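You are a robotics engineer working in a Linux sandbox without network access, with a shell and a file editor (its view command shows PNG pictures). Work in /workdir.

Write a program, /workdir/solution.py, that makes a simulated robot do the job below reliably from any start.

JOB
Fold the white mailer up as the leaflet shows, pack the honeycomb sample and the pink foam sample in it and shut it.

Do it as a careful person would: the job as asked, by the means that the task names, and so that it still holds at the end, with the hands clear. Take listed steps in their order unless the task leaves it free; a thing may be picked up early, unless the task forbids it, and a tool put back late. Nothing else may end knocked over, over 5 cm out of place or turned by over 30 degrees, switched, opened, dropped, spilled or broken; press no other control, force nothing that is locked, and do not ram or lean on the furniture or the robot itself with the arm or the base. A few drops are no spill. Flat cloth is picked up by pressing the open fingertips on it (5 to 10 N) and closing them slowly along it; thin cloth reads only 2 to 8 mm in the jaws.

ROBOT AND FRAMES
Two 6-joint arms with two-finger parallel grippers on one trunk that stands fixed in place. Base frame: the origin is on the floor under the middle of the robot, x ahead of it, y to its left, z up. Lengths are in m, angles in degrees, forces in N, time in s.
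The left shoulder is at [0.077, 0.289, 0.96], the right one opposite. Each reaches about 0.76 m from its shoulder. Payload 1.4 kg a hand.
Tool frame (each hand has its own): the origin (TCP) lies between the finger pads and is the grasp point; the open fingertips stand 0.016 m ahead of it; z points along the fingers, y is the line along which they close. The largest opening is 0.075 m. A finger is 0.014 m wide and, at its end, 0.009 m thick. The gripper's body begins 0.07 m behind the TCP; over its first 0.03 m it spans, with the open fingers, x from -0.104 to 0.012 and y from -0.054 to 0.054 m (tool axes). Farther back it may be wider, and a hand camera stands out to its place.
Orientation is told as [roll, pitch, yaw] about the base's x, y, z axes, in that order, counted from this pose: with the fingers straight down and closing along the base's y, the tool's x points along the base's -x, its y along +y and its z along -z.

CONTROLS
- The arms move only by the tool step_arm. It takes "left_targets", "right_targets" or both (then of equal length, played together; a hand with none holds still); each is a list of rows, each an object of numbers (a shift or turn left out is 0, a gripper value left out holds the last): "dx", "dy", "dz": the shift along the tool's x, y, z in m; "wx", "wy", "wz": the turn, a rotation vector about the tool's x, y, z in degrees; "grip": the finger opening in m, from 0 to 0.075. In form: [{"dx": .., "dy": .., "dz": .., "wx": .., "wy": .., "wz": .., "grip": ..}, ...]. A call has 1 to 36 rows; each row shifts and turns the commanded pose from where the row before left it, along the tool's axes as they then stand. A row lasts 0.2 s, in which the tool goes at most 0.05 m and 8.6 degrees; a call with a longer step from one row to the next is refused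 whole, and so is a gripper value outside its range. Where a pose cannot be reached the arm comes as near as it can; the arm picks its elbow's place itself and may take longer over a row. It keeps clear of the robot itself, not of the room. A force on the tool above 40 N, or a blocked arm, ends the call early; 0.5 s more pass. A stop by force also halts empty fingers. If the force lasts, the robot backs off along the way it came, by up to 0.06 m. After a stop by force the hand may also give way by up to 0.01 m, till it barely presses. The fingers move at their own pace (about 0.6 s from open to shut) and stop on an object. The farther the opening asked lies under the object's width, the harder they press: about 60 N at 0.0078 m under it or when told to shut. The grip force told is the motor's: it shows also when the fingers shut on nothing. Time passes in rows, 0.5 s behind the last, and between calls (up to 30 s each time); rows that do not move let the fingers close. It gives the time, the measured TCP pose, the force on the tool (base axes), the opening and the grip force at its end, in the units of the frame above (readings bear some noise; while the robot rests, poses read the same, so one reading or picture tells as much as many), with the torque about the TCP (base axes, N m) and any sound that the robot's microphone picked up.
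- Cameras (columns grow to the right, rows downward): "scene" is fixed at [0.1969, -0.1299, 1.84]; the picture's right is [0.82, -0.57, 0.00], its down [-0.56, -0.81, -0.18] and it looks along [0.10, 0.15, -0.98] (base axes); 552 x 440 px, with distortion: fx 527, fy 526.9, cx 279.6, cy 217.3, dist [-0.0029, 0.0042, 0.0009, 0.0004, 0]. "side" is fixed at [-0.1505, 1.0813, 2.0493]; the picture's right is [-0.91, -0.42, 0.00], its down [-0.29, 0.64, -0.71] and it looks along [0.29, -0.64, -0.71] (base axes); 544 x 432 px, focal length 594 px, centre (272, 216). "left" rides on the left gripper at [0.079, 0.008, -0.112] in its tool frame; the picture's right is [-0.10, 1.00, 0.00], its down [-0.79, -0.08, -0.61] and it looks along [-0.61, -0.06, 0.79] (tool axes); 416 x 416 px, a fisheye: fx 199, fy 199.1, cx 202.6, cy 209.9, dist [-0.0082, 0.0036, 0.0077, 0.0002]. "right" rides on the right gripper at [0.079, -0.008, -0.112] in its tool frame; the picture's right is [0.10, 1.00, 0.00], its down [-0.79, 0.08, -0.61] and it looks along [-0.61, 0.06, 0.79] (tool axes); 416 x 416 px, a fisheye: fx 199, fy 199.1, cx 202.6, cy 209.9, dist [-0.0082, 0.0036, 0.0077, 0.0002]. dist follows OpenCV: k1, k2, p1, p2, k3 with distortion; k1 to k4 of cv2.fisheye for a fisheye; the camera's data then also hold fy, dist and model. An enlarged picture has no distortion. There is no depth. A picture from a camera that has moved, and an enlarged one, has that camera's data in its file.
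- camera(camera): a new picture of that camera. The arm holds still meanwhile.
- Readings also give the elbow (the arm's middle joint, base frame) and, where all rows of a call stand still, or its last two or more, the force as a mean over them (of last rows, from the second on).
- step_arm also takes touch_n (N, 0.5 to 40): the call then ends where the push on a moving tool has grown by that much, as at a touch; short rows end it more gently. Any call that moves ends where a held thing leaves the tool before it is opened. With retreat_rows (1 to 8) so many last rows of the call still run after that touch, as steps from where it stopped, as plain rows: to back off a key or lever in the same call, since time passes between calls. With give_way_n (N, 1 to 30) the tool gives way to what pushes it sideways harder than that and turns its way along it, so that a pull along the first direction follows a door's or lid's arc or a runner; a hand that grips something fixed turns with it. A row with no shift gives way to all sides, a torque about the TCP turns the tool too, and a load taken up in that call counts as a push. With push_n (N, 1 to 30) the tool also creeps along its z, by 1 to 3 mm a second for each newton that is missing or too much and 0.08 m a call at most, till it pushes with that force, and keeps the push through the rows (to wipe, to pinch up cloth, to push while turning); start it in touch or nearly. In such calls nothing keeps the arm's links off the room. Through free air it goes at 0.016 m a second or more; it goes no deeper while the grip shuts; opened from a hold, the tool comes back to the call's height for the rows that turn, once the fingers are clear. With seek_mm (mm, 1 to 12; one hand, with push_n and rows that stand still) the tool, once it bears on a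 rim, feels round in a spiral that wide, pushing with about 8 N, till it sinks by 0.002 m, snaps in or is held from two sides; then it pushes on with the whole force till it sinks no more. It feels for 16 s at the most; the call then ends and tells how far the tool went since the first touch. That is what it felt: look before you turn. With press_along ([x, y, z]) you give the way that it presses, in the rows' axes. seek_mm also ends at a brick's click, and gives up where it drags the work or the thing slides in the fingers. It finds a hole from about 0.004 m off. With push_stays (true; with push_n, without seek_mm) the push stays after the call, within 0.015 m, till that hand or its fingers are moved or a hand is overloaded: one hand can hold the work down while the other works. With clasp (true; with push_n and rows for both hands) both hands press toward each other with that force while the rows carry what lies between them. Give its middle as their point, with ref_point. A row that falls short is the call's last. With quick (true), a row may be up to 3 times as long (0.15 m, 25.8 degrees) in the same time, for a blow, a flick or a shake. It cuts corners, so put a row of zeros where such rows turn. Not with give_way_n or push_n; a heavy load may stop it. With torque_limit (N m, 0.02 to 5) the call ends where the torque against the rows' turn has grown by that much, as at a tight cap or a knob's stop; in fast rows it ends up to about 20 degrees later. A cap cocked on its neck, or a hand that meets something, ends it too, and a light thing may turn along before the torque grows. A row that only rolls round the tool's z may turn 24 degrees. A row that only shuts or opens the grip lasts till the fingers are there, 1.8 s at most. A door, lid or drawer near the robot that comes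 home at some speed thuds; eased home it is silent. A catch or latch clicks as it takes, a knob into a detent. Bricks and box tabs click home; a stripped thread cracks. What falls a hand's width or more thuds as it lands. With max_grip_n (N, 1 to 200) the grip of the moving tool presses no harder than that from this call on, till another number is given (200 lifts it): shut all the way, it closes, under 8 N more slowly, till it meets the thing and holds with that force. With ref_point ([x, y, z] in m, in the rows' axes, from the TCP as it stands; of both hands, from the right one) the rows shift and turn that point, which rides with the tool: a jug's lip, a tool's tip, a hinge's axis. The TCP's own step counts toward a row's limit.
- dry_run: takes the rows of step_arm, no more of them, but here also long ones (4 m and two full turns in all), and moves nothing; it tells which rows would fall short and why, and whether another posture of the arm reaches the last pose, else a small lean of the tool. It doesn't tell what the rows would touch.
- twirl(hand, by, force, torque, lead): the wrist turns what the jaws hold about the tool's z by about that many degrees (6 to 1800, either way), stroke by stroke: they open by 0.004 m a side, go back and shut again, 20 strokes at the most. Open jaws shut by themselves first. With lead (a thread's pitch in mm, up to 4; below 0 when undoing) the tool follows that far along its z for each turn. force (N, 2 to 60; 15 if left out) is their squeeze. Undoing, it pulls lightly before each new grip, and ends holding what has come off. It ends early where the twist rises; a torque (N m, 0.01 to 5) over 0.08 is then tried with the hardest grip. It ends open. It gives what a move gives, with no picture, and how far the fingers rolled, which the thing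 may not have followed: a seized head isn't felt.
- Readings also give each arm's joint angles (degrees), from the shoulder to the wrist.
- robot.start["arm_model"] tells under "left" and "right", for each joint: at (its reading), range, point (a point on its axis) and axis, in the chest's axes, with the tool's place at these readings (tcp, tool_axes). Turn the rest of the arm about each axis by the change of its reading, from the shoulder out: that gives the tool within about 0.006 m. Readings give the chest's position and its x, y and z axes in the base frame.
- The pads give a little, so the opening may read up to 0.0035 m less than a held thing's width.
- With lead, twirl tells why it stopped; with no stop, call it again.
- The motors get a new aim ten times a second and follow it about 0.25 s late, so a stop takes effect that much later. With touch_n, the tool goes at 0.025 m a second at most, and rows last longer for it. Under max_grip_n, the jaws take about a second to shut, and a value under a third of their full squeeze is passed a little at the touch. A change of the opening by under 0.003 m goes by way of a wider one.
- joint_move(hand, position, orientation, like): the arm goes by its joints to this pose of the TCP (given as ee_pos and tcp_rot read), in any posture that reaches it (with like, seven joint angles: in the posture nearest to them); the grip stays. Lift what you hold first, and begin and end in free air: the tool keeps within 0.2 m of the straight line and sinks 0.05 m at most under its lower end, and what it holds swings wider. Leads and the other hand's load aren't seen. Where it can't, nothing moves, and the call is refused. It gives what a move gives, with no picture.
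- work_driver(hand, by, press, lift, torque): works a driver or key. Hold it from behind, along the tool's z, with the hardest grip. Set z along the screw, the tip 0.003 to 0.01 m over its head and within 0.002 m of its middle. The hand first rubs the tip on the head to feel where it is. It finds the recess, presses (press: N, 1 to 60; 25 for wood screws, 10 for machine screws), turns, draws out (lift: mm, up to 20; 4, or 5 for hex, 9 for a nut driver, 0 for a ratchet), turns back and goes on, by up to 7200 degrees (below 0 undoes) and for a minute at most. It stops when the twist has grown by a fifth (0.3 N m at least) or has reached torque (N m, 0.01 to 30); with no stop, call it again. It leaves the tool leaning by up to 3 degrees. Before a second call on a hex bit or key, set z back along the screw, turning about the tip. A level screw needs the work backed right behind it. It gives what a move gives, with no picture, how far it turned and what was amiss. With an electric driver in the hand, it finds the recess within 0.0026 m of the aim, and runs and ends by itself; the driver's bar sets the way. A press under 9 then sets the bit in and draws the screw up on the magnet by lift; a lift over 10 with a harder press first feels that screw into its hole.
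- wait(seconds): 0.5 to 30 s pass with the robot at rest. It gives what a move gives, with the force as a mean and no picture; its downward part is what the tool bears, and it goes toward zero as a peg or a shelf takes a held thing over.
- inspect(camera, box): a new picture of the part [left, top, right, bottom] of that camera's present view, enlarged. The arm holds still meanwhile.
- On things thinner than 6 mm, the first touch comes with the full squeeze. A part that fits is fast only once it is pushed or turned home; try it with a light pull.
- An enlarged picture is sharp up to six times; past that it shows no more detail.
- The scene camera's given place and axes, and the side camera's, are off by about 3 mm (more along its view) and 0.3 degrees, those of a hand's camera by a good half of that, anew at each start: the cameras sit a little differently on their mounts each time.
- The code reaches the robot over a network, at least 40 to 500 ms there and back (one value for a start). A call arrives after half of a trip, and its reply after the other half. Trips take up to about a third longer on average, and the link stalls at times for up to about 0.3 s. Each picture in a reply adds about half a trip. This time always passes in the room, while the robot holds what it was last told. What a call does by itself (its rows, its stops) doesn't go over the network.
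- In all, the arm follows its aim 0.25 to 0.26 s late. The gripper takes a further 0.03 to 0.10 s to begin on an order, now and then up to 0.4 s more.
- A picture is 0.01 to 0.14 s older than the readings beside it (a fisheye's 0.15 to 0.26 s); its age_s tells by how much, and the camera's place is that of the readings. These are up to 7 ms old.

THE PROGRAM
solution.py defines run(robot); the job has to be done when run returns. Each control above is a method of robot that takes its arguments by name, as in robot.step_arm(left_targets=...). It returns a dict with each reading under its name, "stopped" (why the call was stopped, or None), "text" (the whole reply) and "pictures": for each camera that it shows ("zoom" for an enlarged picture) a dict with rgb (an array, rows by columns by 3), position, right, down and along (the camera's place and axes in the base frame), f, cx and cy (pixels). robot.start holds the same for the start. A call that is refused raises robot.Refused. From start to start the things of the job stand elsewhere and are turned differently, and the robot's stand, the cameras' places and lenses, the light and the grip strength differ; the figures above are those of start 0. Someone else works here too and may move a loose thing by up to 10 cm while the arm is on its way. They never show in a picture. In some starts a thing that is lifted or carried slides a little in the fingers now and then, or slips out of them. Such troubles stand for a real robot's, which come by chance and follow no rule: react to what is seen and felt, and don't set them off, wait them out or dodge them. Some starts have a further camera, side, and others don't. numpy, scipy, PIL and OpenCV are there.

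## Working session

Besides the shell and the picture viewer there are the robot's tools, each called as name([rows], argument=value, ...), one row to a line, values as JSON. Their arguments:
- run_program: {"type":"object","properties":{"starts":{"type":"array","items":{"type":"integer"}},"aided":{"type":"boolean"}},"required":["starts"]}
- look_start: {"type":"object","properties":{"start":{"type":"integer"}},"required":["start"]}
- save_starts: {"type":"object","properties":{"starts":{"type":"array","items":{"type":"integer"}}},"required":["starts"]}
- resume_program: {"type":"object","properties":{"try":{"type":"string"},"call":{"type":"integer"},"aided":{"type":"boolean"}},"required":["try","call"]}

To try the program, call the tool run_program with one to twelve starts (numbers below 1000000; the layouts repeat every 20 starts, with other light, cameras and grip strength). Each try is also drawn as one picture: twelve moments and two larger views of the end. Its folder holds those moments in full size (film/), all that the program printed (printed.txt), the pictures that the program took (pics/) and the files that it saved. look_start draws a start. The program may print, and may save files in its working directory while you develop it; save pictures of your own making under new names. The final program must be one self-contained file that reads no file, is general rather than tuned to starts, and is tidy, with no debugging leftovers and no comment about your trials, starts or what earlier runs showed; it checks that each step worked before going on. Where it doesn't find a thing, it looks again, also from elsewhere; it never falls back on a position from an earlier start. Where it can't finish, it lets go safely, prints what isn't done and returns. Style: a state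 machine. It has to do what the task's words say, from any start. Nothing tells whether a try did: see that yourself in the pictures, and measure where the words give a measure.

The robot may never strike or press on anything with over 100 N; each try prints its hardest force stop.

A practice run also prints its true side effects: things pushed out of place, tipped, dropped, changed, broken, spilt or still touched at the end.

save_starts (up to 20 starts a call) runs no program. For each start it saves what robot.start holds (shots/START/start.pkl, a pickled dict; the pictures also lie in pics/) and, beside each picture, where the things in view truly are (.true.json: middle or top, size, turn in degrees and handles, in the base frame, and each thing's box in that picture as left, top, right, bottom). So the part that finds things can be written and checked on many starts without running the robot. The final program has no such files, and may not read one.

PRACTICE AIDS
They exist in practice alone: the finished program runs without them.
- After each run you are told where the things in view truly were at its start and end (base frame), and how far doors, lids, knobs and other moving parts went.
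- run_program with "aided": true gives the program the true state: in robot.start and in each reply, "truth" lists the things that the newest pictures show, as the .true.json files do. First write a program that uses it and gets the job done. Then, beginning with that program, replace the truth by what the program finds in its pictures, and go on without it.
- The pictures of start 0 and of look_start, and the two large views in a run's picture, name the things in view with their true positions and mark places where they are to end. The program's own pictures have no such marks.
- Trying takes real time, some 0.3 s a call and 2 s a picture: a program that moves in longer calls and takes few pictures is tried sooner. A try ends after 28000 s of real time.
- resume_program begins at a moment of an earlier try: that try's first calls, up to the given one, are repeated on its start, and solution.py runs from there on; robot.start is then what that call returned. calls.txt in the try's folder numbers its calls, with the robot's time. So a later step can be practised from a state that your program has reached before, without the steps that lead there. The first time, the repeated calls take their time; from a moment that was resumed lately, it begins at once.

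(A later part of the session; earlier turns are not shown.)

```bash
cd /workdir && W=170 ./lg '064_start9' 'pack honeycomb' | head -70
```

```text
===== 359 pack honeycomb t=851
360 pinch_front l[-83 -58 93] e[0 1 0] r0 f0 g32.0/0 ba=86 fr=87 | [-0.5 -0.9] -0.0
361 pinch_front l[-51 -52 33] e[-1 2 1] r0 f0 g32.0/0 ba=86 fr=87 | [-0.5 -0.8] 0.1
362 pinch_front l[-50 -44 34] e[0 7 2] r2 f0 g2.5/59 ba=86 fr=87 | [1. 6.9] -0.4
363 hold_front l[-50 -48 33] e[0 4 1] r1 f1 g2.5/59 ba=86 fr=88 | [-0.3 3.7] -0.2
366 hold_front l[-50 -49 31] e[0 2 0] r1 f9 g2.5/59 ba=86 fr=89 | [-0.1 3.5] 0.1
367 home r[230 -9 130] e[0 1 0] r0 f0 g0.1/41 ba=86 fr=89 | [-0.1 3.5] 0.1
   search [0.384, 0.099, -85.0] 0.45 pink [ 138.1 -151.8  -34.9] 0.748 0
   track 0.024 0.36
  ERR [ 0.2 -1.   0.1]
371 LOOK [383.4  99.4 -84.8] fr=89 ba=85 li=2
372 let_go l[-53 -55 31] e[-1 -1 -1] r0 f0 g30.5/0 ba=86 fr=89 | [-1. -0.1] -0.1
373 let_go l[-83 -55 94] e[1 0 0] r0 f0 g30.5/0 ba=86 fr=89 | [-1. 0.1] -0.0
374 home l[-231 -11 130] e[-1 0 0] r0 f0 g0.1/40 ba=86 fr=89 | [-1.1 0. ] -0.0
   search [0.382, 0.098, -84.78] 0.7 pink [ 140.9 -151.1  -35.1] 0.748 0
   track 0.024 0.63
  ERR [-0.1 -1.1 -0.1]
378 LOOK [383.2  99.4 -84.9] fr=89 ba=85 li=2
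379 find_sample r[260 -136 212] e[1 1 2] r0 f0 g75.0/0 ba=86 fr=89 | [-0.9 0.3] 0.1
   search [0.299, -0.121, -0.556] 0.59 hone [-0.1  2.4 -0.3] 0.749 0
   search [0.296, -0.112, 1.667] 0.38 hone [ 2.7 -6.4 -2.5] 0.749 0
382 carry r[211 -104 114] e[-1 -1 -1] r0 f0 g75.0/0 ba=86 fr=89 | [-1. 0.2] 0.1
383 carry r[210 -103 51] e[-2 0 1] r0 f0 g75.0/0 ba=86 fr=89 | [-1. 0.2] 0.1
   search [0.272, -0.099, -0.556] 0.28 hone [-46.2   0.7  -0.3] 0.749 0
385 carry r[210 -103 116] e[-2 0 1] r1 f0 g75.0/0 ba=86 fr=89 | [-1. 0.2] 0.1
===== 385 pack honeycomb t=895
388 find_sample r[257 -135 212] e[-1 1 2] r1 f0 g75.0/0 ba=86 fr=89 | [-0.9 0.3] 0.1
   search [0.226, -0.1, -0.556] 0.57 hone [-0.2  1.4 -0.3] 0.749 0
   search [0.223, -0.097, -2.222] 0.51 hone [ 2.  -1.3  1.4] 0.749 0
391 carry r[184 -176 114] e[0 -1 -1] r0 f0 g75.0/0 ba=86 fr=89 | [-1. 0.2] 0.1
392 carry r[184 -175 48] e[-1 0 -2] r0 f0 g75.0/0 ba=86 fr=89 | [-1. 0.2] 0.1
   search [0.226, -0.099, 0.111] 0.66 hone [-0.2  0.8 -1. ] 0.749 0
394 carry r[184 -175 28] e[0 0 -2] r1 f0 g75.0/0 ba=86 fr=89 | [-1. 0.2] 0.1
397 carry r[184 -174 5] e[0 1 0] r0 f0 g75.0/0 ba=86 fr=89 | [-1. 0.2] 0.1
399 carry r[185 -173 39] e[1 1 -1] r0 f0 g53.2/14 ba=86 fr=89 | [-1. 0.2] 0.1
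400 carry r[186 -146 40] e[0 1 0] r0 f0 g53.2/14 ba=86 fr=89 | [-1. 0.2] 0.1
401 carry r[188 -121 40] e[-1 -1 0] r0 f0 g53.2/14 ba=86 fr=89 | [-1. 0.2] 0.1
402 carry r[189 -122 6] e[-1 -1 1] r0 f0 g53.2/13 ba=86 fr=89 | [-1. 0.2] 0.1
405 carry r[189 -118 39] e[0 2 -1] r0 f0 g63.2/0 ba=86 fr=89 | [-1. 0.2] 0.1
===== 405 pack honeycomb t=931
408 find_sample r[257 -137 212] e[-1 0 2] r1 f0 g74.9/0 ba=86 fr=89 | [-0.9 0.3] 0.1
   search [0.279, -0.1, -1.111] 0.6 hone [-0.5  2.5  1.2] 0.749 0
   search [0.278, -0.097, 1.111] 0.55 hone [ 0.  -0.3 -1. ] 0.749 0
411 carry r[190 -124 114] e[0 -3 -1] r1 f0 g74.9/0 ba=86 fr=89 | [-1. 0.2] 0.1
412 carry r[188 -123 50] e[-2 -1 0] r1 f0 g74.9/0 ba=86 fr=89 | [-1. 0.2] 0.1
   search [0.278, -0.099, 0.222] 0.64 hone [ 0.1  1.8 -0.1] 0.749 0
414 carry r[188 -124 29] e[-1 -2 -1] r1 f0 g74.9/0 ba=86 fr=89 | [-1. 0.2] 0.1
416 carry r[190 -122 5] e[1 0 0] r0 f0 g74.9/0 ba=86 fr=89 | [-1. 0.2] 0.1
418 carry r[189 -120 39] e[0 2 -1] r0 f0 g53.2/12 ba=86 fr=89 | [-1. 0.2] 0.1
420 carry r[188 -121 40] e[-2 0 0] r0 f0 g53.2/13 ba=86 fr=89 | [-1. 0.2] 0.1
421 carry r[188 -121 40] e[-1 -1 0] r0 f0 g53.2/12 ba=86 fr=89 | [-1. 0.2] 0.1
422 carry r[187 -121 6] e[-2 0 1] r0 f0 g53.2/12 ba=86 fr=89 | [-1. 0.2] 0.1
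426 carry r[190 -120 40] e[0 1 0] r0 f0 g63.4/0 ba=86 fr=89 | [-1. 0.2] 0.1
===== 426 pack honeycomb t=968
429 find_sample r[258 -136 211] e[0 1 1] r1 f0 g74.7/0 ba=86 fr=89 | [-0.9 0.3] 0.1
   search [0.281, -0.101, -1.111] 0.6 hone [-0.2  2.6  1.2] 0.749 0
   search [0.28, -0.098, 1.111] 0.55 hone [ 0.4 -0.7 -1. ] 0.749 0
432 carry r[192 -120 115] e[2 0 0] r0 f0 g74.7/0 ba=86 fr=89 | [-1. 0.2] 0.1
433 carry r[191 -121 50] e[0 -1 0] r0 f0 g74.7/0 ba=86 fr=89 | [-1. 0.2] 0.1
   search [0.281, -0.1, -0.444] 0.64 hone [-0.2  1.3  0.6] 0.749 0
435 carry r[190 -121 30] e[1 -1 -1] r1 f0 g74.7/0 ba=86 fr=89 | [-1. 0.2] 0.1
437 carry r[190 -120 6] e[0 0 1] r0 f0 g74.7/0 ba=86 fr=89 | [-1. 0.2] 0.1
439 carry r[189 -119 39] e[0 1 -1] r0 f0 g53.0/13 ba=86 fr=89 | [-1. 0.2] 0.1
440 carry r[189 -119 40] e[-1 1 0] r0 f0 g53.0/13 ba=86 fr=89 | [-1. 0.2] 0.1
441 carry r[190 -120 40] e[0 0 0] r0 f0 g53.0/13 ba=86 fr=89 | [-1. 0.2] 0.1
442 carry r[190 -120 5] e[1 0 0] r0 f0 g53.0/13 ba=86 fr=89 | [-1. 0.2] 0.1
444 carry r[191 -120 39] e[1 1 -1] r0 f0 g63.0/0 ba=86 fr=89 | [-1. 0.2] 0.1
===== 444 pack honeycomb t=1002
447 find_sample r[257 -134 211] e[-1 3 1] r1 f0 g75.0/0 ba=86 fr=89 | [-0.9 0.3] 0.1
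   search [0.282, -0.101, -0.556] 0.59 hone [-0.3  2.7  0.7] 0.749 0
```

```bash
cd /workdir && W=170 ./lg '064_start12' 'pack honeycomb' 'fold_tuck' | head -90
```

```text
===== 378 pack honeycomb t=865
379 pinch_front l[-82 -54 94] e[0 0 1] r0 f0 g31.9/0 fr=89 ba=86 | [0.3 0.8] -0.1
380 pinch_front l[-50 -49 34] e[0 3 2] r0 f0 g31.9/0 fr=89 ba=86 | [0.2 0.7] -0.1
381 pinch_front l[-50 -48 34] e[0 4 2] r1 f0 g2.5/55 fr=89 ba=86 | [1.5 2.7] -0.3
382 hold_front l[-51 -48 34] e[-1 3 2] r1 f1 g2.5/55 fr=89 ba=86 | [-0.2 2.6] -0.2
385 hold_front l[-51 -49 33] e[-1 3 1] r1 f9 g2.5/55 fr=89 ba=86 | [-0. 3.1] 0.1
386 home r[231 -8 128] e[1 2 -2] r0 f0 g0.0/38 fr=89 ba=86 | [0.1 3.2] 0.1
   search [0.382, 0.1, -84.644] 0.48 pink [ 140.9 -177.7  -66. ] 0.748 0
   track 0.024 0.36
  ERR [-0.4 -0.5 -0. ]
390 LOOK [382.6  99.7 -84.9] fr=89 ba=86 li=2
391 let_go l[-51 -54 32] e[-1 0 0] r0 f0 g30.3/0 fr=89 ba=86 | [-0.5 0.4] 0.0
392 let_go l[-82 -53 95] e[1 2 1] r0 f0 g30.3/0 fr=89 ba=86 | [-0.5 0.3] -0.1
393 home l[-232 -8 130] e[-2 2 0] r0 f0 g0.0/38 fr=89 ba=86 | [-0.5 0.4] 0.0
   search [0.382, 0.099, -84.575] 0.55 pink [ 140.9 -176.9  -66. ] 0.748 0
   track 0.024 0.49
   search [0.383, 0.099, -84.56] 0.55 pink [ 140.5 -176.5  -66. ] 0.748 0
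   track 0.15 0.46
  ERR [-0.8  0.5 -0.1]
398 LOOK [382.3 100.7 -85. ] fr=88 ba=86 li=2 LW=2
399 find_sample r[261 -133 210] e[1 2 0] r0 f0 g75.0/0 fr=89 ba=86 | [0.6 0.6] -0.0
   search [0.372, -0.231, 58.333] 0.5 hone [   1.    -1.2 -178.9] 0.749 0
   search [0.372, -0.234, 60.0] 0.58 hone [   1.     2.7 -180.6] 0.749 0
402 carry r[333 -39 114] e[0 0 -1] r0 f0 g75.0/0 fr=89 ba=86 | [0.6 0.6] 0.0
403 carry r[333 -38 50] e[0 2 0] r0 f0 g75.0/0 fr=89 ba=86 | [0.6 0.7] 0.1
   search [0.348, -0.204, 55.333] 0.08 hone [ -30.7   16.3 -166.9] 0.749 0
405 carry r[332 -37 116] e[-1 3 1] r0 f0 g75.0/0 fr=89 ba=86 | [0.6 0.6] 0.0
===== 405 pack honeycomb t=908
408 find_sample r[259 -135 211] e[-1 0 1] r0 f0 g75.0/0 fr=89 ba=86 | [0.6 0.6] -0.0
   search [0.317, -0.189, 69.444] 0.55 hone [   0.2    1.3 -181. ] 0.749 0
   search [0.316, -0.192, 69.444] 0.56 hone [   1.3    3.5 -181. ] 0.749 0
411 carry r[284 -92 115] e[-2 0 0] r0 f0 g75.0/0 fr=89 ba=86 | [0.6 0.7] 0.1
412 carry r[284 -92 52] e[-2 0 2] r0 f0 g75.0/0 fr=89 ba=86 | [0.6 0.7] 0.1
   search [0.318, -0.191, 66.778] 0.57 hone [  -0.7    2.8 -178.4] 0.749 0
414 carry r[285 -93 31] e[0 -3 1] r0 f0 g75.0/0 fr=89 ba=86 | [0.6 0.7] 0.1
417 carry r[284 -89 6] e[-1 1 1] r0 f0 g75.0/0 fr=89 ba=86 | [0.6 0.7] 0.1
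420 carry r[286 -90 39] e[1 0 -1] r0 f0 g53.3/13 fr=89 ba=86 | [0.6 0.7] 0.1
421 carry r[181 -33 102] e[1 1 1] r0 f0 g53.3/13 fr=89 ba=86 | [0.6 0.7] 0.1
423 carry r[-1 -8 97] e[-1 1 1] r0 f0 g53.3/12 fr=89 ba=86 | [0.6 0.7] 0.0
424 carry r[-3 1 25] e[-3 -4 14] r1 f0 g53.3/12 fr=89 ba=86 | [-0.5 1.6] 0.1
428 carry r[-1 -7 96] e[-1 2 0] r0 f0 g63.4/0 fr=89 ba=85 | [-0.4 -0.3] -0.1
===== 428 check_packed honeycomb t=952
429 check_packed r[-1 -7 96] e[-1 2 0] r0 f0 g63.4/0 fr=89 ba=85 | [-0.4 -0.3] -0.1
   search [0.384, 0.106, -83.663] 0.57 hone [-0.1  0.5  0.1] 0.752 0
431 check_packed r[171 -39 110] e[1 1 0] r0 f0 g63.4/0 fr=89 ba=85 | [-0.4 -0.4] -0.1
432 home r[230 -10 130] e[0 0 0] r0 f0 g0.0/42 fr=89 ba=85 | [-0.4 -0.4] -0.1
   search [0.382, 0.1, -85.352] 0.54 hone [1.6 6.1 1.8] 0.752 0
   track 0.024 0.49
   search [0.382, 0.101, -85.367] 0.54 hone [1.6 5.6 1.8] 0.752 0
   track 0.15 0.45
  ERR [-1.  -0.3 -0.1]
437 LOOK [380.9 100.7 -85.1] fr=89 ba=85 LW=2
===== 437 pack foam t=961
438 find_sample r[261 -131 212] e[1 2 2] r0 f0 g74.7/0 fr=89 ba=85 | [-0.2 1.1] 0.1
   search [0.519, -0.08, 28.333] 0.57 pink [   3.7    2.3 -178.9] 0.748 0
   search [0.522, -0.08, 31.111] 0.56 pink [   1.5    2.3 -181.7] 0.748 0
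441 carry r[190 122 115] e[-2 -1 0] r0 f0 g74.7/0 fr=89 ba=85 | [-0.2 1. ] 0.1
442 carry r[190 121 48] e[-2 -2 -2] r0 f0 g74.7/0 fr=89 ba=85 | [-0.2 1. ] 0.1
   search [0.519, -0.08, 29.0] 0.57 pink [   4.4    2.3 -179.6] 0.748 0
444 carry r[190 118 27] e[-2 -4 -3] r1 f0 g74.7/0 fr=89 ba=85 | [-0.2 1. ] 0.1
447 carry r[191 121 6] e[-1 -1 0] r1 f0 g74.7/0 fr=89 ba=85 | [-0.2 1. ] 0.1
450 carry r[192 125 43] e[0 3 3] r1 f0 g53.2/13 fr=89 ba=85 | [-0.2 1. ] 0.1
453 carry r[181 -35 100] e[1 0 0] r1 f0 g53.2/13 fr=89 ba=85 | [-18.7 -26.6] -14.4
454 carry r[9 -4 97] e[9 5 1] r2 f0 g53.4/13 fr=89 ba=85 RW=-14 | [-147.9 -66.6] -15.5
457 carry r[-3 5 35] e[-3 0 6] r1 f0 g53.1/13 fr=89 ba=85 RW=-6 ba=13 | [-154.9 -87.5] -9.2
461 carry r[0 -8 96] e[0 1 0] r0 f0 g63.5/0 fr=89 ba=85 RW=-6 ba=11 | [-156.8 -88.4] -10.0
===== 461 check_packed foam t=1008
462 check_packed r[0 -8 97] e[0 1 0] r0 f0 g63.5/0 fr=89 ba=85 RW=-6 ba=11 | [-156.7 -88.3] -9.9
   search [0.387, 0.094, -83.791] 0.56 pink [-0.3  6.8 -0.8] 0.748 0
464 check_packed r[168 -38 110] e[-2 2 0] r0 f0 g63.5/0 fr=89 ba=86 RW=-6 ba=11 | [-156.5 -88.2] -9.8
465 home r[228 -10 131] e[-2 0 1] r0 f0 g0.0/39 fr=89 ba=86 RW=-6 ba=11 | [-156.5 -88.3] -9.8
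   search [0.4, 0.13, -76.769] 0.05 pink [-13.1 -28.7  -7.8] 0.748 0
   track 0.024 -0.37
   search [0.292, 0.249, -94.013] 0.22 hone [-2.2  5.8  0.4] 0.76 11
   track 0.15 0.28
  ERR [ 5.6 -0.1  0.1] fr=7 ba=-6 li=-5 tu=4 ba=-11
470 LOOK [285.1 249.1 -94.8] fr=96 ba=80 li=-6 tu=5 LW=2 RW=-4
===== 470 fold_tuck t=1017
```

```bash
cd /workdir && W=170 ./lg '064_start13' 'shut_lid' | grep -v search | head -120
```

```text
===== 519 shut_lid t=1309
520 shut_lid r[56 78 17] e[-4 2 4] r1 f0 g0.1/39 ba=82 RW=94 fr=91 tu=58 LW=96 | [-1. 0.1] -0.1
523 shut_lid r[61 61 8] e[1 -1 -3] r0 f0 g0.1/39 ba=82 RW=94 fr=91 tu=58 LW=96 | [-1.1 -0.9] -0.6
525 shut_lid r[62 61 3] e[2 0 -2] r1 f10 g0.1/39 ba=82 RW=94 fr=91 tu=58 LW=96 | [-1.2 -1.2] -0.8
   track 0.024 0.61
  ERR [ 0.1 -1.2  0.2]
529 LOOK [386.5 121.9 -84.4] fr=91 ba=84 li=-2 tu=59 LW=95 RW=96
530 shut_lid l[-169 -2 213] e[1 -2 -2] r0 f0 g0.0/44 ba=82 RW=94 fr=91 tu=58 LW=96 | [-1.3 -2. ] -0.1
531 shut_lid l[52 68 187] e[0 -3 -3] r1 f1 g40.0/0 ba=82 RW=94 fr=91 tu=64 LW=96 | [-2.1 -1.8] -0.2
534 follow l[52 65 183] e[0 0 1] r0 f1 g40.0/0 ba=82 RW=94 fr=91 tu=71 LW=96 | [-2.1 -1.9] -0.2
535 follow l[51 51 172] e[0 0 -2] r0 f2 g40.0/0 ba=82 li=7 RW=94 fr=91 tu=84 LW=96 | [-2.1 -1.9] -0.2
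536 follow l[52 32 160] e[0 -4 -3] r1 f3 g40.0/0 ba=89 li=8 RW=94 fr=91 tu=95 LW=96 | [-2.1 -1.8] -0.3
537 follow l[52 16 149] e[0 -5 -3] r1 f5 g40.0/0 ba=91 li=15 RW=94 fr=91 tu=102 LW=96 | [-2.2 -1.9] -0.2
538 follow l[51 16 149] e[0 -5 -3] r1 f4 g40.3/0 ba=91 li=15 RW=94 fr=91 tu=102 LW=96 | [-2.1 -1.8] -0.1
539 follow l[51 17 150] e[-1 -4 -2] r1 f4 g40.3/0 ba=91 li=14 RW=94 fr=91 tu=102 LW=96 | [-2.1 -1.7] -0.1
540 follow l[52 16 144] e[0 5 1] r1 f6 g40.3/0 ba=91 li=14 RW=94 fr=91 tu=113 LW=96 | [-2.1 -1.8] -0.1
541 follow l[51 16 133] e[-1 12 0] r2 f6 g40.3/0 ba=91 li=11 RW=94 fr=91 tu=125 LW=96 | [-2.2 -1.8] -0.2
542 follow l[51 16 133] e[-1 11 0] r2 f5 g40.2/1 ba=91 li=11 RW=94 fr=91 tu=125 LW=96 | [-2.2 -1.9] -0.2
543 follow l[52 15 133] e[0 10 0] r2 f4 g40.2/0 ba=91 li=11 RW=94 fr=91 tu=125 LW=96 | [-2.2 -1.8] -0.2
544 follow l[52 12 132] e[0 7 -1] r2 f3 g40.2/1 ba=91 li=13 RW=94 fr=91 tu=122 LW=96 | [-2.2 -1.8] -0.2
545 follow l[52 4 129] e[0 5 5] r1 f2 g40.2/1 ba=91 li=18 RW=94 fr=91 tu=120 LW=96 | [-2.2 -1.9] -0.2
546 follow l[52 4 129] e[0 5 5] r1 f3 g40.2/1 ba=91 li=18 RW=94 fr=91 tu=120 LW=96 | [-2.2 -1.9] -0.2
547 follow l[52 4 129] e[0 5 4] r1 f3 g40.1/1 ba=91 li=18 RW=94 fr=91 tu=120 LW=96 | [-2.2 -1.9] -0.2
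548 follow l[52 3 128] e[0 4 4] r1 f4 g40.1/1 ba=91 li=18 RW=94 fr=91 tu=120 LW=96 | [-2.2 -1.9] -0.2
549 follow l[52 -3 117] e[0 3 3] r1 f4 g40.1/1 ba=91 li=27 RW=94 fr=91 tu=124 LW=96 | [-2.1 -1.9] -0.2
550 follow l[54 -6 112] e[2 8 7] r2 f4 g30.0/3 ba=91 li=34 RW=94 fr=91 tu=134 LW=96 | [-1.1 -2.8] -0.4
551 follow l[55 -7 111] e[3 7 7] r2 f4 g36.2/2 ba=91 li=32 RW=94 fr=91 tu=130 LW=96 | [-0.7 -2.9] -0.6
552 follow l[56 -8 110] e[4 6 6] r2 f5 g27.8/9 ba=91 li=35 RW=94 fr=91 tu=137 LW=96 | [-0.1 -4.7] -1.1
553 follow l[56 -10 109] e[4 4 5] r2 f5 g30.1/3 ba=91 li=35 RW=94 fr=91 tu=135 LW=96 | [0.6 -5. ] -1.4
554 follow l[54 -16 98] e[2 1 2] r1 f5 g31.0/5 ba=91 li=46 RW=94 fr=91 tu=134 LW=96 | [0.3 -5. ] -1.7
555 follow l[55 -19 90] e[3 1 3] r1 f4 g31.4/4 ba=91 li=52 RW=94 fr=91 tu=136 LW=96 | [0.8 -6.1] -1.3
556 follow l[55 -24 80] e[3 0 1] r1 f5 g31.1/4 ba=91 li=62 RW=94 fr=91 tu=136 LW=96 | [1. -8.] -0.6
557 follow l[55 -27 73] e[3 0 2] r1 f4 g34.2/8 ba=91 li=68 RW=94 fr=91 tu=132 LW=96 | [0.9 -9.8] 0.5
   ! 558 ['stopped in row 5 (left hand): the held thing left the tool; the commanded pose is now the measured one']
   ! 561 ['stopped in row 1 (left hand): the held thing left the tool; the commanded pose is now the measured one']
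564 shut_lid l[58 -21 85] e[6 11 9] r2 f3 g31.8/5 ba=91 li=57 RW=94 fr=91 tu=140 LW=96 | [3.5 -13.8] 3.2
565 shut_lid l[59 -30 80] e[7 17 8] r4 f3 g59.9/1 ba=91 li=58 RW=94 fr=91 tu=104 LW=96 | [3.2 -11.9] 3.5
566 shut_lid l[59 -31 77] e[7 16 14] r4 f4 g60.4/4 ba=91 li=58 RW=94 fr=91 tu=104 LW=96 | [3.3 -12.3] 3.3
   ! 567 ['stopped in row 5 (left hand): the held thing left the tool; the commanded pose is now the measured one']
570 shut_lid l[59 -33 72] e[7 14 18] r4 f5 g60.0/1 ba=91 li=62 RW=94 fr=91 tu=107 LW=95 | [3.3 -12.8] 3.2
571 shut_lid l[59 -34 71] e[7 14 21] r4 f8 g59.7/0 ba=91 li=62 RW=94 fr=91 tu=107 LW=95 | [3.3 -12.8] 3.2
572 shut_lid l[59 -34 71] e[7 14 22] r4 f12 g59.7/0 ba=91 li=62 RW=94 fr=91 tu=107 LW=95 | [3.4 -12.8] 3.3
   ! 573 ['stopped in row 2 (left hand): the force on the tool passed its limit at 40 N (the readings are from after the stop); the commanded pose is now the m
573 shut_lid l[60 -38 68] e[8 -4 15] r3 f12 g32.1/1 ba=91 li=80 RW=94 fr=91 tu=106 LW=95 | [2.9 -9. ] 3.8
TROUBLE stopped in row 2 (left hand): the force on the tool passed its limit at 40 N (the readings are from after the stop); the commanded pose is now the measured one
577 back_off l[52 -61 138] e[2 1 1] r0 f0 g57.1/0 ba=91 li=62 RW=94 fr=90 tu=106 LW=95 | [3.4 -9.7] 3.3
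578 back_off l[-229 -61 222] e[1 1 2] r0 f0 g57.1/0 ba=91 li=62 RW=94 fr=90 tu=106 LW=95 | [3.4 -9.6] 3.3
579 home l[-232 -8 130] e[-2 2 -1] r0 f0 g0.1/32 ba=91 li=62 RW=94 fr=90 tu=106 LW=95 | [3.4 -9.7] 3.3
580 back_off r[116 70 49] e[0 1 -2] r0 f0 g0.1/39 ba=91 li=62 RW=94 fr=90 tu=106 LW=95 | [3.4 -9.7] 3.3
581 back_off r[232 65 214] e[2 -4 -6] r2 f0 g0.1/39 ba=91 li=62 RW=94 fr=90 tu=106 LW=95 | [3.5 -9.5] 3.2
582 home r[233 -14 125] e[3 -4 -5] r1 f0 g0.1/39 ba=91 li=62 RW=94 fr=90 tu=106 LW=95 | [3.5 -9.5] 3.2
583 recover l[-232 -7 130] e[-2 3 0] r0 f0 g0.1/32 r[233 -13 125] e[3 -4 -5] r1 f0 g0.1/39 ba=91 li=62 RW=94 fr=90 tu=106 LW=95 | [3.5 -9.5] 3.2
   track 0.024 0.87
  ERR [-0.9  0.7 -0. ]
587 LOOK [378.5 118.4 -81.2] fr=90 ba=90 li=63 tu=106 LW=95 RW=92
===== 587 shut_lid t=1431
590 shut_lid r[54 78 18] e[-6 2 5] r1 f0 g0.1/39 ba=91 li=62 RW=94 fr=90 tu=106 LW=95 | [0.8 0.6] 0.1
593 shut_lid r[61 56 6] e[1 -5 -4] r1 f0 g0.1/38 ba=91 li=61 RW=94 fr=90 tu=106 LW=95 | [0.4 -2.5] -1.1
596 shut_lid r[60 63 3] e[1 1 -2] r1 f10 g0.1/38 ba=91 li=61 RW=94 fr=90 tu=106 LW=95 | [0.4 -2.5] -1.1
   track 0.024 0.73
  ERR [-0.4  0.9 -0.1]
600 LOOK [375.7 118.5 -82.4] fr=90 ba=90 li=63 tu=104 LW=95 RW=91
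601 shut_lid l[-170 2 216] e[0 2 1] r0 f0 g0.1/32 ba=91 li=61 RW=94 fr=90 tu=106 LW=95 | [1. -3.6] 0.1
602 shut_lid l[47 -51 82] e[-5 -9 -3] r2 f1 g32.4/0 ba=91 li=73 RW=94 fr=90 tu=112 LW=95 ba=9 | [-0.1 1.9] -1.1
605 follow l[43 -47 80] e[-9 -15 -2] r4 f1 g32.6/0 ba=90 li=76 RW=94 fr=90 tu=120 LW=95 ba=12 | [-2.8 3.7] -3.9
606 follow l[43 -46 80] e[-9 -14 -2] r3 f3 g32.6/0 ba=90 li=76 RW=94 fr=90 tu=122 LW=95 ba=12 | [-2.8 3.9] -4.0
607 follow l[43 -44 81] e[-9 -13 -2] r3 f5 g32.5/0 ba=90 li=77 RW=94 fr=90 tu=125 LW=95 ba=13 | [-3.1 3.3] -4.4
608 follow l[43 -43 80] e[-9 -11 -3] r3 f7 g32.5/0 ba=90 li=77 RW=94 fr=90 tu=130 LW=95 ba=13 | [-3.1 3.8] -4.4
609 follow l[43 -38 84] e[-9 -9 -3] r3 f9 g32.4/0 ba=90 li=75 RW=94 fr=90 tu=134 LW=95 ba=14 | [-3.8 4.3] -5.2
610 follow l[43 -38 85] e[-8 -8 -2] r3 f9 g32.4/0 ba=90 li=75 RW=94 fr=90 tu=134 LW=95 ba=15 | [-3.9 3.5] -5.2
611 follow l[44 -38 85] e[-8 -8 -2] r3 f9 g32.4/0 ba=90 li=75 RW=94 fr=90 tu=134 LW=95 ba=15 | [-3.9 3.6] -5.2
612 follow l[44 -38 85] e[-8 -8 -1] r3 f9 g32.4/0 ba=90 li=74 RW=94 fr=90 tu=135 LW=95 ba=15 | [-3.5 3.3] -5.1
613 follow l[59 -12 102] e[7 14 11] r4 f9 g32.9/0 ba=90 li=44 RW=94 fr=90 tu=144 LW=95 ba=14 | [-0.5 -0.4] -2.3
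614 follow l[59 -11 103] e[7 16 12] r4 f8 g32.9/0 ba=90 li=43 RW=94 fr=90 tu=144 LW=95 ba=14 | [-0.3 -0.3] -2.4
615 follow l[61 -14 101] e[9 13 10] r3 f8 g33.3/0 ba=90 li=43 RW=94 fr=90 tu=142 LW=95 ba=14 | [0.2 -1.4] -1.9
616 follow l[62 -16 99] e[10 11 9] r3 f7 g33.3/0 ba=90 li=44 RW=94 fr=90 tu=140 LW=95 ba=14 | [0.2 -1.3] -2.0
617 follow l[61 -19 98] e[9 6 3] r2 f8 g33.3/0 ba=90 li=46 RW=94 fr=90 tu=139 LW=95 ba=14 | [0.2 -1.3] -2.0
618 follow l[60 -21 96] e[8 3 2] r2 f7 g33.3/0 ba=90 li=47 RW=94 fr=90 tu=137 LW=95 ba=14 | [0. -0.7] -2.3
619 follow l[58 -23 95] e[6 2 1] r1 f7 g33.3/0 ba=90 li=48 RW=94 fr=90 tu=135 LW=95 ba=13 | [-1.9 2.5] -3.9
620 follow l[57 -23 95] e[5 1 1] r1 f6 g33.3/0 ba=90 li=49 RW=94 fr=90 tu=133 LW=95 ba=14 | [-3. 2.7] -4.7
621 follow l[52 -23 94] e[0 -2 -4] r1 f7 g33.3/0 ba=90 li=50 RW=94 fr=90 tu=132 LW=95 ba=15 | [-6.5 6.2] -7.3
622 follow l[47 -21 94] e[-5 -2 -7] r1 f8 g33.3/0 ba=90 li=52 RW=94 fr=90 tu=132 LW=95 ba=17 | [-11.3 10.4] -11.4
623 follow l[47 -20 95] e[-5 -1 -6] r1 f7 g33.3/0 ba=90 li=52 RW=94 fr=90 tu=131 LW=95 ba=18 | [-12. 10.8] -11.7
624 follow l[47 -19 96] e[-5 -1 -5] r1 f6 g33.3/0 ba=90 li=52 RW=94 fr=90 tu=131 LW=95 ba=18 | [-12.1 10.8] -11.8
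625 follow l[48 -17 99] e[-4 1 -3] r1 f5 g33.3/0 ba=90 li=49 RW=94 fr=90 tu=131 LW=95 ba=18 | [-12.1 10.8] -11.8
626 follow l[49 -9 104] e[-3 6 0] r1 f6 g33.1/0 ba=90 li=44 RW=94 fr=90 tu=133 LW=95 ba=20 | [-13. 10.4] -12.8
627 follow l[49 -9 104] e[-3 6 0] r1 f5 g33.1/0 ba=90 li=44 RW=94 fr=90 tu=133 LW=95 ba=20 | [-12.9 10.6] -13.0
628 follow l[49 -10 104] e[-2 5 0] r1 f4 g33.1/0 ba=90 li=44 RW=94 fr=90 tu=133 LW=95 ba=20 | [-12.9 10.5] -12.9
629 follow l[50 -11 104] e[-2 4 0] r1 f3 g33.1/0 ba=90 li=45 RW=94 fr=90 tu=133 LW=95 ba=20 | [-12.8 10.4] -12.9
630 follow l[48 -20 95] e[-4 -3 -1] r1 f3 g33.1/0 ba=90 li=53 RW=94 fr=90 tu=131 LW=95 ba=19 | [-12.2 10.5] -12.3
631 follow l[48 -20 95] e[-4 -3 -2] r1 f3 g33.1/0 ba=90 li=53 RW=94 fr=90 tu=131 LW=95 ba=19 | [-12. 10.5] -12.3
632 follow l[48 -20 94] e[-3 -2 -2] r1 f3 g33.0/0 ba=90 li=53 RW=94 fr=90 tu=132 LW=95 ba=19 | [-11.9 10.2] -12.2
633 follow l[50 -21 90] e[-2 0 3] r1 f3 g32.7/0 ba=90 li=55 RW=94 fr=90 tu=136 LW=95 ba=18 | [-10.3 8.8] -10.7
634 follow l[53 -26 82] e[1 -2 2] r0 f4 g33.3/0 ba=90 li=62 RW=94 fr=90 tu=136 LW=95 ba=18 | [-6.9 3.4] -7.4
635 follow l[52 -32 70] e[0 -5 -1] r1 f3 g32.6/0 ba=90 li=70 RW=94 fr=90 tu=133 LW=95 ba=18 | [-6.5 2.5] -6.8
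636 shut_lid l[53 -43 71] e[1 -11 -5] r2 f3 g32.8/0 ba=90 li=62 RW=93 fr=90 tu=124 LW=95 ba=12 | [-5.2 6.2] -6.4
637 shut_lid l[50 -58 69] e[-2 -11 -3] r2 f3 g59.7/0 ba=90 li=60 RW=93 fr=90 tu=121 LW=95 ba=15 | [-6.4 6.1] -7.3
638 shut_lid l[48 -63 55] e[-4 -15 -9] r4 f4 g59.7/0 ba=90 li=59 RW=93 fr=90 tu=121 LW=95 ba=8 | [-5.9 8.1] -6.5
639 shut_lid l[47 -66 43] e[-5 -18 -11] r5 f5 g59.7/0 ba=89 li=60 RW=93 fr=90 tu=121 LW=95 ba=3 | [-5.4 8.6] -5.9
640 shut_lid l[43 -68 36] e[-9 -21 -14] r5 f8 g59.8/0 ba=87 li=60 RW=93 fr=90 tu=120 LW=95 | [-6.3 8.7] -5.9
641 shut_lid l[43 -68 31] e[-9 -21 -18] r5 f12 g59.8/0 ba=86 li=60 RW=93 fr=90 tu=120 LW=95 | [-6.6 8.7] -5.7
642 shut_lid l[34 -63 28] e[-18 -28 -25] r7 f12 g31.7/0 ba=86 li=52 RW=93 fr=87 tu=114 LW=95 | [-17.2 0.7] -1.8
643 waited ba=86 li=52 RW=93 fr=87 tu=114 LW=95 | [-17.2 0.8] -1.8
644 shut_lid l[32 -69 26] e[-20 -26 -25] r7 f12 g49.6/0 ba=86 li=51 RW=93 fr=87 tu=114 LW=95 | [-17.9 4.6] -2.1
645 shut_lid l[52 -43 112] e[0 -1 0] r0 f0 g49.6/0 ba=86 li=37 RW=93 fr=87 tu=80 LW=95 ba=16 | [-14.6 -5.5] -2.7
646 shut_lid r[160 89 69] e[1 1 -1] r0 f0 g0.1/39 ba=86 li=37 RW=93 fr=87 tu=80 LW=95 ba=16 | [-14.6 -5.5] -2.7
647 home l[-231 -8 129] e[-1 2 -1] r0 f0 g0.0/44 r[229 -10 129] e[-1 -1 -1] r0 f0 g0.1/39 ba=86 li=37 RW=93 fr=87 tu=80 LW=95 | [-20.8 3.9] -9.3
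   track 0.024 0.74
  ERR [-0.1 -1.1  0.1]
651 LOOK [380.6 139.1 -91.6] fr=86 ba=85 li=37 tu=80 LW=98 RW=93
===== 651 shut_lid t=1558
654 shut_lid r[60 73 9] e[0 -2 -4] r0 f0 g0.1/38 ba=86 li=36 RW=93 fr=87 tu=80 LW=95 | [-1.1 0.1] -0.1
657 shut_lid r[60 60 8] e[0 -1 -2] r1 f0 g0.1/39 ba=86 li=36 RW=93 fr=87 tu=82 LW=95 | [-1.1 0.1] -0.0
659 shut_lid r[63 63 3] e[3 1 -2] r1 f10 g0.1/38 ba=86 li=36 RW=93 fr=87 tu=82 LW=95 | [-1.1 0.1] -0.0
   track 0.024 0.58
  ERR [-0.1 -1.1 -0. ] LW=3
663 LOOK [380.6 139.1 -91.6] fr=86 ba=85 li=38 tu=81 LW=99 RW=93
664 shut_lid l[-168 2 216] e[2 2 1] r0 f0 g0.0/44 ba=86 li=36 RW=93 fr=87 tu=82 LW=95 | [-1.1 -1.8] 0.1
665 shut_lid l[54 -24 142] e[2 -1 1] r1 f1 g39.8/0 ba=86 li=36 RW=93 fr=87 tu=82 LW=95 | [-1.1 -1.8] 0.1
667 follow l[53 -16 133] e[1 2 1] r0 f1 g39.8/0 ba=86 li=42 RW=93 fr=87 tu=82 LW=95 | [-0.7 0.3] 0.5
```

```bash
cd /workdir && for s in 0 1 3 4 6 8 12 19; do echo "--- $s"; W=130 ./lg "064_start$s" 'shut_lid' | grep -v search | grep -E "follow|=====|!|shut_lid l" | sed -E 's/ (RW|LW|fr)=[0-9-]+//g' | awk '{printf "%s\n",$0}' | cut -d'|' -f1 | head -${N:-60} | awk 'NR<=1|| /=====|!/ || (NR%2==0)' | head -24; done 2>&1 | head -150
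```

```text
--- 0
===== 520 shut_lid t=1362
531 shut_lid l[-170 0 215] e[0 0 0] r0 f0 g0.0/44 ba=82 tu=52 
535 follow l[50 65 181] e[-1 0 0] r0 f1 g40.1/0 ba=82 li=2 tu=72 
537 follow l[51 33 161] e[-1 -3 -2] r1 f3 g40.0/0 ba=89 li=8 tu=94 
539 follow l[50 16 150] e[-2 -5 -2] r1 f4 g40.0/0 ba=91 li=15 tu=101 
541 follow l[50 17 150] e[-2 -4 -2] r1 f4 g40.0/0 ba=91 li=15 tu=101 
543 follow l[51 16 134] e[-1 12 1] r2 f6 g40.0/0 ba=91 li=13 tu=125 
545 follow l[52 13 132] e[0 9 -1] r2 f4 g40.0/1 ba=91 li=12 tu=125 
547 follow l[52 6 129] e[0 7 5] r1 f2 g40.0/1 ba=91 li=18 tu=122 
549 follow l[53 5 128] e[1 6 4] r1 f2 g40.3/0 ba=91 li=18 tu=122 
551 follow l[54 -1 121] e[2 6 6] r1 f3 g39.9/1 ba=91 li=24 tu=124 
553 follow l[54 -2 119] e[2 5 5] r1 f3 g40.1/1 ba=91 li=24 tu=125 
555 follow l[55 -8 110] e[3 5 6] r2 f4 g32.9/2 ba=91 li=35 tu=130 
557 follow l[55 -10 109] e[3 4 5] r1 f4 g33.2/3 ba=91 li=35 tu=130 
   ! 559 ['stopped in row 4 (left hand): the held thing left the tool; the commanded pose is now the measured one']
   ! 563 ['stopped in row 3 (left hand): the held thing left the tool; the commanded pose is now the measured one']
   ! 567 ['stopped in row 1 (left hand): the held thing left the tool; the commanded pose is now the measured one']
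571 follow l[52 -22 93] e[0 -5 -3] r1 f5 g33.1/4 ba=91 li=54 tu=119 
573 follow l[52 -25 80] e[0 -1 0] r0 f5 g33.1/2 ba=91 li=67 tu=111 
575 shut_lid l[53 -30 76] e[2 2 -1] r0 f3 g32.6/0 ba=91 li=74 tu=103 
577 shut_lid l[51 -43 63] e[-1 5 -1] r1 f4 g60.0/1 ba=91 li=81 tu=97 
579 shut_lid l[49 -51 49] e[-3 -3 -1] r1 f8 g60.0/1 ba=91 li=91 tu=88 
581 shut_lid l[49 -45 51] e[-3 -10 -2] r2 f12 g33.0/8 ba=91 li=91 tu=88 
584 shut_lid l[51 -41 113] e[-1 2 0] r1 f0 g50.3/0 ba=91 li=91 tu=89 
--- 1
===== 545 shut_lid t=1399
556 shut_lid l[-169 -1 213] e[1 -1 -2] r1 f0 g0.0/45 ba=83 tu=55 
559 follow l[51 66 182] e[0 0 0] r0 f1 g40.1/0 ba=83 tu=70 
561 follow l[52 33 162] e[0 -3 -1] r1 f3 g40.1/0 ba=89 li=8 tu=93 
563 follow l[51 7 139] e[-1 -5 -3] r2 f6 g39.9/0 ba=91 li=24 tu=107 
565 follow l[50 7 139] e[-2 -4 -4] r1 f5 g40.0/1 ba=91 li=24 tu=107 
567 follow l[51 17 139] e[-1 12 6] r3 f6 g40.0/0 ba=91 li=21 tu=122 
569 follow l[52 14 137] e[0 9 4] r2 f5 g40.0/0 ba=91 li=19 tu=118 
571 follow l[52 4 123] e[0 5 -2] r1 f5 g40.0/0 ba=91 li=22 tu=123 
573 follow l[53 4 122] e[1 5 -2] r1 f3 g39.7/1 ba=91 li=22 tu=123 
575 follow l[53 1 119] e[1 7 4] r2 f3 g39.7/1 ba=91 li=25 tu=125 
577 follow l[53 0 118] e[1 7 4] r2 f3 g40.4/1 ba=91 li=25 tu=124 
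   ! 578 ['stopped in row 4 (left hand): the held thing left the tool; the commanded pose is now the measured one']
581 follow l[54 -7 112] e[2 6 7] r2 f3 g33.2/2 ba=91 li=34 tu=129 
583 follow l[54 -9 109] e[2 4 5] r2 f4 g32.8/3 ba=91 li=36 tu=129 
585 follow l[54 -20 99] e[2 -2 3] r0 f4 g33.3/3 ba=91 li=48 tu=122 
587 follow l[53 -29 78] e[1 -4 -1] r1 f5 g33.0/3 ba=91 li=68 tu=111 
589 shut_lid l[54 -32 76] e[2 0 0] r0 f3 g32.6/0 ba=91 li=73 tu=103 
591 shut_lid l[52 -42 62] e[0 6 -1] r1 f4 g59.9/1 ba=91 li=82 tu=97 
593 shut_lid l[48 -50 49] e[-4 -2 -1] r1 f8 g59.9/1 ba=91 li=91 tu=88 
595 shut_lid l[48 -44 52] e[-4 -10 -1] r2 f12 g33.7/7 ba=91 li=92 tu=88 
598 shut_lid l[50 -41 112] e[-2 2 -1] r1 f0 g50.4/0 ba=90 li=92 tu=88 
===== 604 shut_lid t=1518
617 shut_lid l[-170 1 213] e[0 1 -2] r0 f0 g0.1/42 ba=90 li=92 tu=88 
--- 3
===== 533 shut_lid t=1177
545 shut_lid l[-171 0 215] e[-1 0 0] r0 f0 g0.2/45 ba=83 tu=53 
548 follow l[52 67 183] e[0 1 1] r0 f1 g40.0/0 ba=83 tu=69 
550 follow l[53 34 162] e[1 -2 -1] r1 f3 g40.1/0 ba=88 li=8 tu=94 
552 follow l[51 4 137] e[0 -8 -5] r2 f6 g40.1/0 ba=91 li=27 tu=109 
554 follow l[51 6 139] e[-1 -5 -3] r1 f5 g40.1/1 ba=91 li=25 tu=109 
556 follow l[51 19 142] e[-1 15 9] r3 f6 g40.1/0 ba=91 li=22 tu=121 
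558 follow l[53 14 138] e[1 10 5] r3 f6 g40.1/0 ba=91 li=20 tu=120 
560 follow l[52 2 120] e[0 3 -4] r0 f6 g40.1/0 ba=91 li=25 tu=123 
562 follow l[52 2 121] e[0 3 -4] r1 f4 g40.1/0 ba=91 li=24 tu=123 
564 follow l[52 2 119] e[0 8 5] r2 f3 g40.0/1 ba=91 li=25 tu=126 
566 follow l[53 1 118] e[1 7 4] r2 f3 g40.0/2 ba=91 li=25 tu=126 
   ! 567 ['stopped in row 5 (left hand): the held thing left the tool; the commanded pose is now the measured one']
570 follow l[54 -8 112] e[2 5 8] r2 f2 g32.8/3 ba=91 li=34 tu=129 
572 follow l[54 -10 110] e[2 4 6] r2 f4 g32.8/3 ba=91 li=36 tu=129 
574 follow l[54 -18 98] e[2 -1 2] r0 f5 g32.9/3 ba=91 li=48 tu=126 
576 follow l[53 -26 79] e[1 -2 -1] r0 f5 g32.9/4 ba=91 li=68 tu=117 
578 shut_lid l[53 -29 78] e[1 3 2] r1 f3 g33.0/4 ba=91 li=71 tu=109 
580 shut_lid l[53 -41 64] e[1 7 0] r1 f4 g60.1/1 ba=91 li=80 tu=98 
582 shut_lid l[49 -49 50] e[-3 -2 0] r1 f8 g60.1/1 ba=91 li=91 tu=88 
584 shut_lid l[50 -43 53] e[-2 -9 0] r1 f12 g32.5/2 ba=91 li=91 tu=88 
587 shut_lid l[51 -41 114] e[-1 2 1] r1 f0 g49.4/0 ba=91 li=91 tu=89 
===== 593 shut_lid t=1278
--- 4
===== 629 shut_lid t=1375
640 shut_lid l[-171 1 214] e[-1 1 -1] r0 f0 g0.0/37 ba=82 tu=54 
643 follow l[50 67 182] e[-2 2 1] r0 f1 g40.1/0 ba=82 tu=69 
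645 follow l[50 33 160] e[-2 -3 -2] r1 f3 g40.1/0 ba=89 li=8 tu=94 
647 follow l[51 16 150] e[-1 -5 -2] r1 f4 g40.2/0 ba=91 li=14 tu=102 
649 follow l[51 14 140] e[-1 2 -2] r0 f6 g40.2/0 ba=91 li=10 tu=115 
651 follow l[52 16 134] e[0 11 1] r2 f5 g40.2/0 ba=91 li=10 tu=126 
653 follow l[52 11 133] e[0 7 -1] r1 f3 g40.2/1 ba=91 li=12 tu=124 
655 follow l[52 4 129] e[0 6 5] r1 f3 g40.1/1 ba=91 li=17 tu=122 
657 follow l[53 2 127] e[1 3 3] r1 f3 g40.1/1 ba=91 li=18 tu=122 
659 follow l[54 -2 118] e[2 5 3] r1 f3 g40.1/2 ba=91 li=24 tu=127 
661 follow l[54 -2 117] e[2 4 3] r1 f4 g40.2/2 ba=91 li=24 tu=126 
   ! 662 ['stopped in row 5 (left hand): the held thing left the tool; the commanded pose is now the measured one']
   ! 665 ['stopped in row 3 (left hand): the held thing left the tool; the commanded pose is now the measured one']
669 follow l[56 -11 109] e[4 3 5] r1 f4 g33.1/3 ba=91 li=34 tu=133 
671 follow l[56 -11 108] e[4 2 3] r1 f5 g33.1/3 ba=91 li=34 tu=133 
   ! 672 ['stopped in row 4 (left hand): the held thing left the tool; the commanded pose is now the measured one']
675 follow l[55 -16 99] e[3 1 3] r1 f4 g33.3/3 ba=91 li=43 tu=133 
677 follow l[54 -25 82] e[2 -1 2] r0 f4 g33.3/4 ba=91 li=61 tu=129 
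679 shut_lid l[55 -26 80] e[3 6 4] r2 f3 g33.2/5 ba=91 li=66 tu=125 
681 shut_lid l[54 -42 63] e[2 6 0] r1 f4 g60.5/0 ba=91 li=80 tu=99 
683 shut_lid l[53 -45 49] e[1 3 -1] r1 f8 g60.8/1 ba=91 li=91 tu=88 
685 shut_lid l[53 -43 52] e[1 -8 -1] r1 f12 g33.5/6 ba=91 li=92 tu=88 
688 shut_lid l[52 -42 112] e[0 1 -1] r0 f0 g50.5/0 ba=91 li=85 tu=94 
--- 6
===== 659 shut_lid t=1466
670 shut_lid l[-172 0 215] e[-2 0 0] r0 f0 g0.0/43 ba=84 tu=52 
673 follow l[51 67 182] e[-1 1 1] r0 f1 g39.8/0 ba=84 tu=67 
675 follow l[52 34 162] e[0 -2 -1] r1 f3 g39.8/0 ba=89 li=8 tu=93 
677 follow l[52 16 151] e[0 -5 -1] r1 f5 g39.8/0 ba=91 li=16 tu=101 
679 follow l[52 13 143] e[0 1 1] r0 f6 g39.8/0 ba=91 li=21 tu=113 
681 follow l[51 14 130] e[-1 9 -3] r2 f5 g39.8/0 ba=91 li=13 tu=127 
683 follow l[52 11 130] e[0 6 -3] r1 f3 g40.4/1 ba=91 li=13 tu=124 
685 follow l[52 5 127] e[0 6 3] r1 f2 g40.4/1 ba=91 li=18 tu=123 
687 follow l[52 4 127] e[0 5 2] r1 f2 g40.4/0 ba=91 li=18 tu=122 
689 follow l[53 -1 120] e[1 6 6] r1 f3 g40.4/1 ba=91 li=24 tu=124 
691 follow l[53 -2 119] e[1 5 5] r1 f4 g40.4/1 ba=91 li=24 tu=124 
   ! 692 ['stopped in row 4 (left hand): the held thing left the tool; the commanded pose is now the measured one']
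695 follow l[56 -10 108] e[4 4 4] r1 f4 g31.4/3 ba=91 li=35 tu=135 
697 follow l[56 -10 107] e[4 4 3] r1 f5 g33.1/3 ba=91 li=35 tu=133 
699 follow l[56 -16 99] e[4 2 3] r1 f4 g33.3/3 ba=91 li=44 tu=132 
701 follow l[55 -21 90] e[3 0 3] r1 f4 g33.4/4 ba=91 li=53 tu=129 
703 follow l[54 -30 71] e[2 -3 -1] r1 f4 g33.7/4 ba=91 li=74 tu=122 
705 shut_lid l[54 -36 75] e[2 11 3] r2 f3 g60.7/0 ba=91 li=70 tu=104 
707 shut_lid l[52 -44 54] e[0 4 0] r0 f5 g60.7/1 ba=91 li=87 tu=92 
709 shut_lid l[52 -44 48] e[0 4 -1] r1 f12 g60.7/2 ba=91 li=92 tu=88 
712 shut_lid l[52 -42 49] e[0 1 -1] r1 f12 g49.8/1 ba=90 li=93 tu=86 
===== 719 shut_lid t=1571
--- 8
===== 538 shut_lid t=1400
549 shut_lid l[-171 0 215] e[-1 0 0] r0 f0 g0.3/44 ba=82 tu=51 
553 follow l[52 66 181] e[0 0 0] r0 f1 g39.9/0 ba=82 tu=72 
555 follow l[52 35 162] e[0 -1 -1] r1 f3 g39.9/0 ba=88 li=8 tu=93 
557 follow l[52 16 150] e[0 -5 -2] r1 f5 g40.0/0 ba=91 li=15 tu=101 
559 follow l[52 12 142] e[-1 1 -1] r0 f6 g40.0/0 ba=91 li=20 tu=113 
561 follow l[52 14 135] e[0 10 2] r2 f6 g40.0/0 ba=91 li=16 tu=124 
563 follow l[52 10 132] e[0 5 -1] r1 f5 g40.0/0 ba=91 li=15 tu=122 
565 follow l[52 4 125] e[0 5 0] r1 f4 g39.9/0 ba=91 li=19 tu=124 
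567 follow l[53 1 120] e[1 8 5] r1 f3 g39.9/1 ba=91 li=23 tu=127 
569 follow l[53 -1 119] e[1 6 4] r1 f3 g40.3/1 ba=91 li=24 tu=126 
   ! 571 ['stopped in row 5 (left hand): the held thing left the tool; the commanded pose is now the measured one']
575 follow l[55 -11 108] e[3 2 4] r1 f4 g37.1/2 ba=91 li=34 tu=130 
577 follow l[55 -12 108] e[3 2 3] r1 f5 g31.7/3 ba=91 li=36 tu=134 
579 follow l[54 -18 91] e[2 3 4] r1 f4 g33.5/4 ba=91 li=50 tu=134 
581 follow l[54 -24 82] e[2 0 3] r1 f5 g33.5/4 ba=91 li=60 tu=131 
583 shut_lid l[55 -26 82] e[2 5 5] r2 f3 g33.5/4 ba=91 li=65 tu=127 
585 shut_lid l[54 -43 63] e[2 5 -1] r1 f4 g60.2/1 ba=91 li=80 tu=98 
587 shut_lid l[54 -44 50] e[1 3 0] r1 f8 g60.6/1 ba=91 li=91 tu=88 
589 shut_lid l[55 -41 53] e[3 -7 0] r1 f12 g33.1/8 ba=91 li=91 tu=88 
592 shut_lid l[53 -42 113] e[1 1 0] r0 f0 g50.2/0 ba=90 li=88 tu=91 
===== 598 shut_lid t=1526
--- 12
===== 602 shut_lid t=1308
614 shut_lid l[-171 1 216] e[-1 2 1] r0 f0 g0.1/42 ba=84 tu=52 
618 follow l[49 66 179] e[-3 1 -2] r1 f1 g40.4/0 ba=84 tu=64 
```

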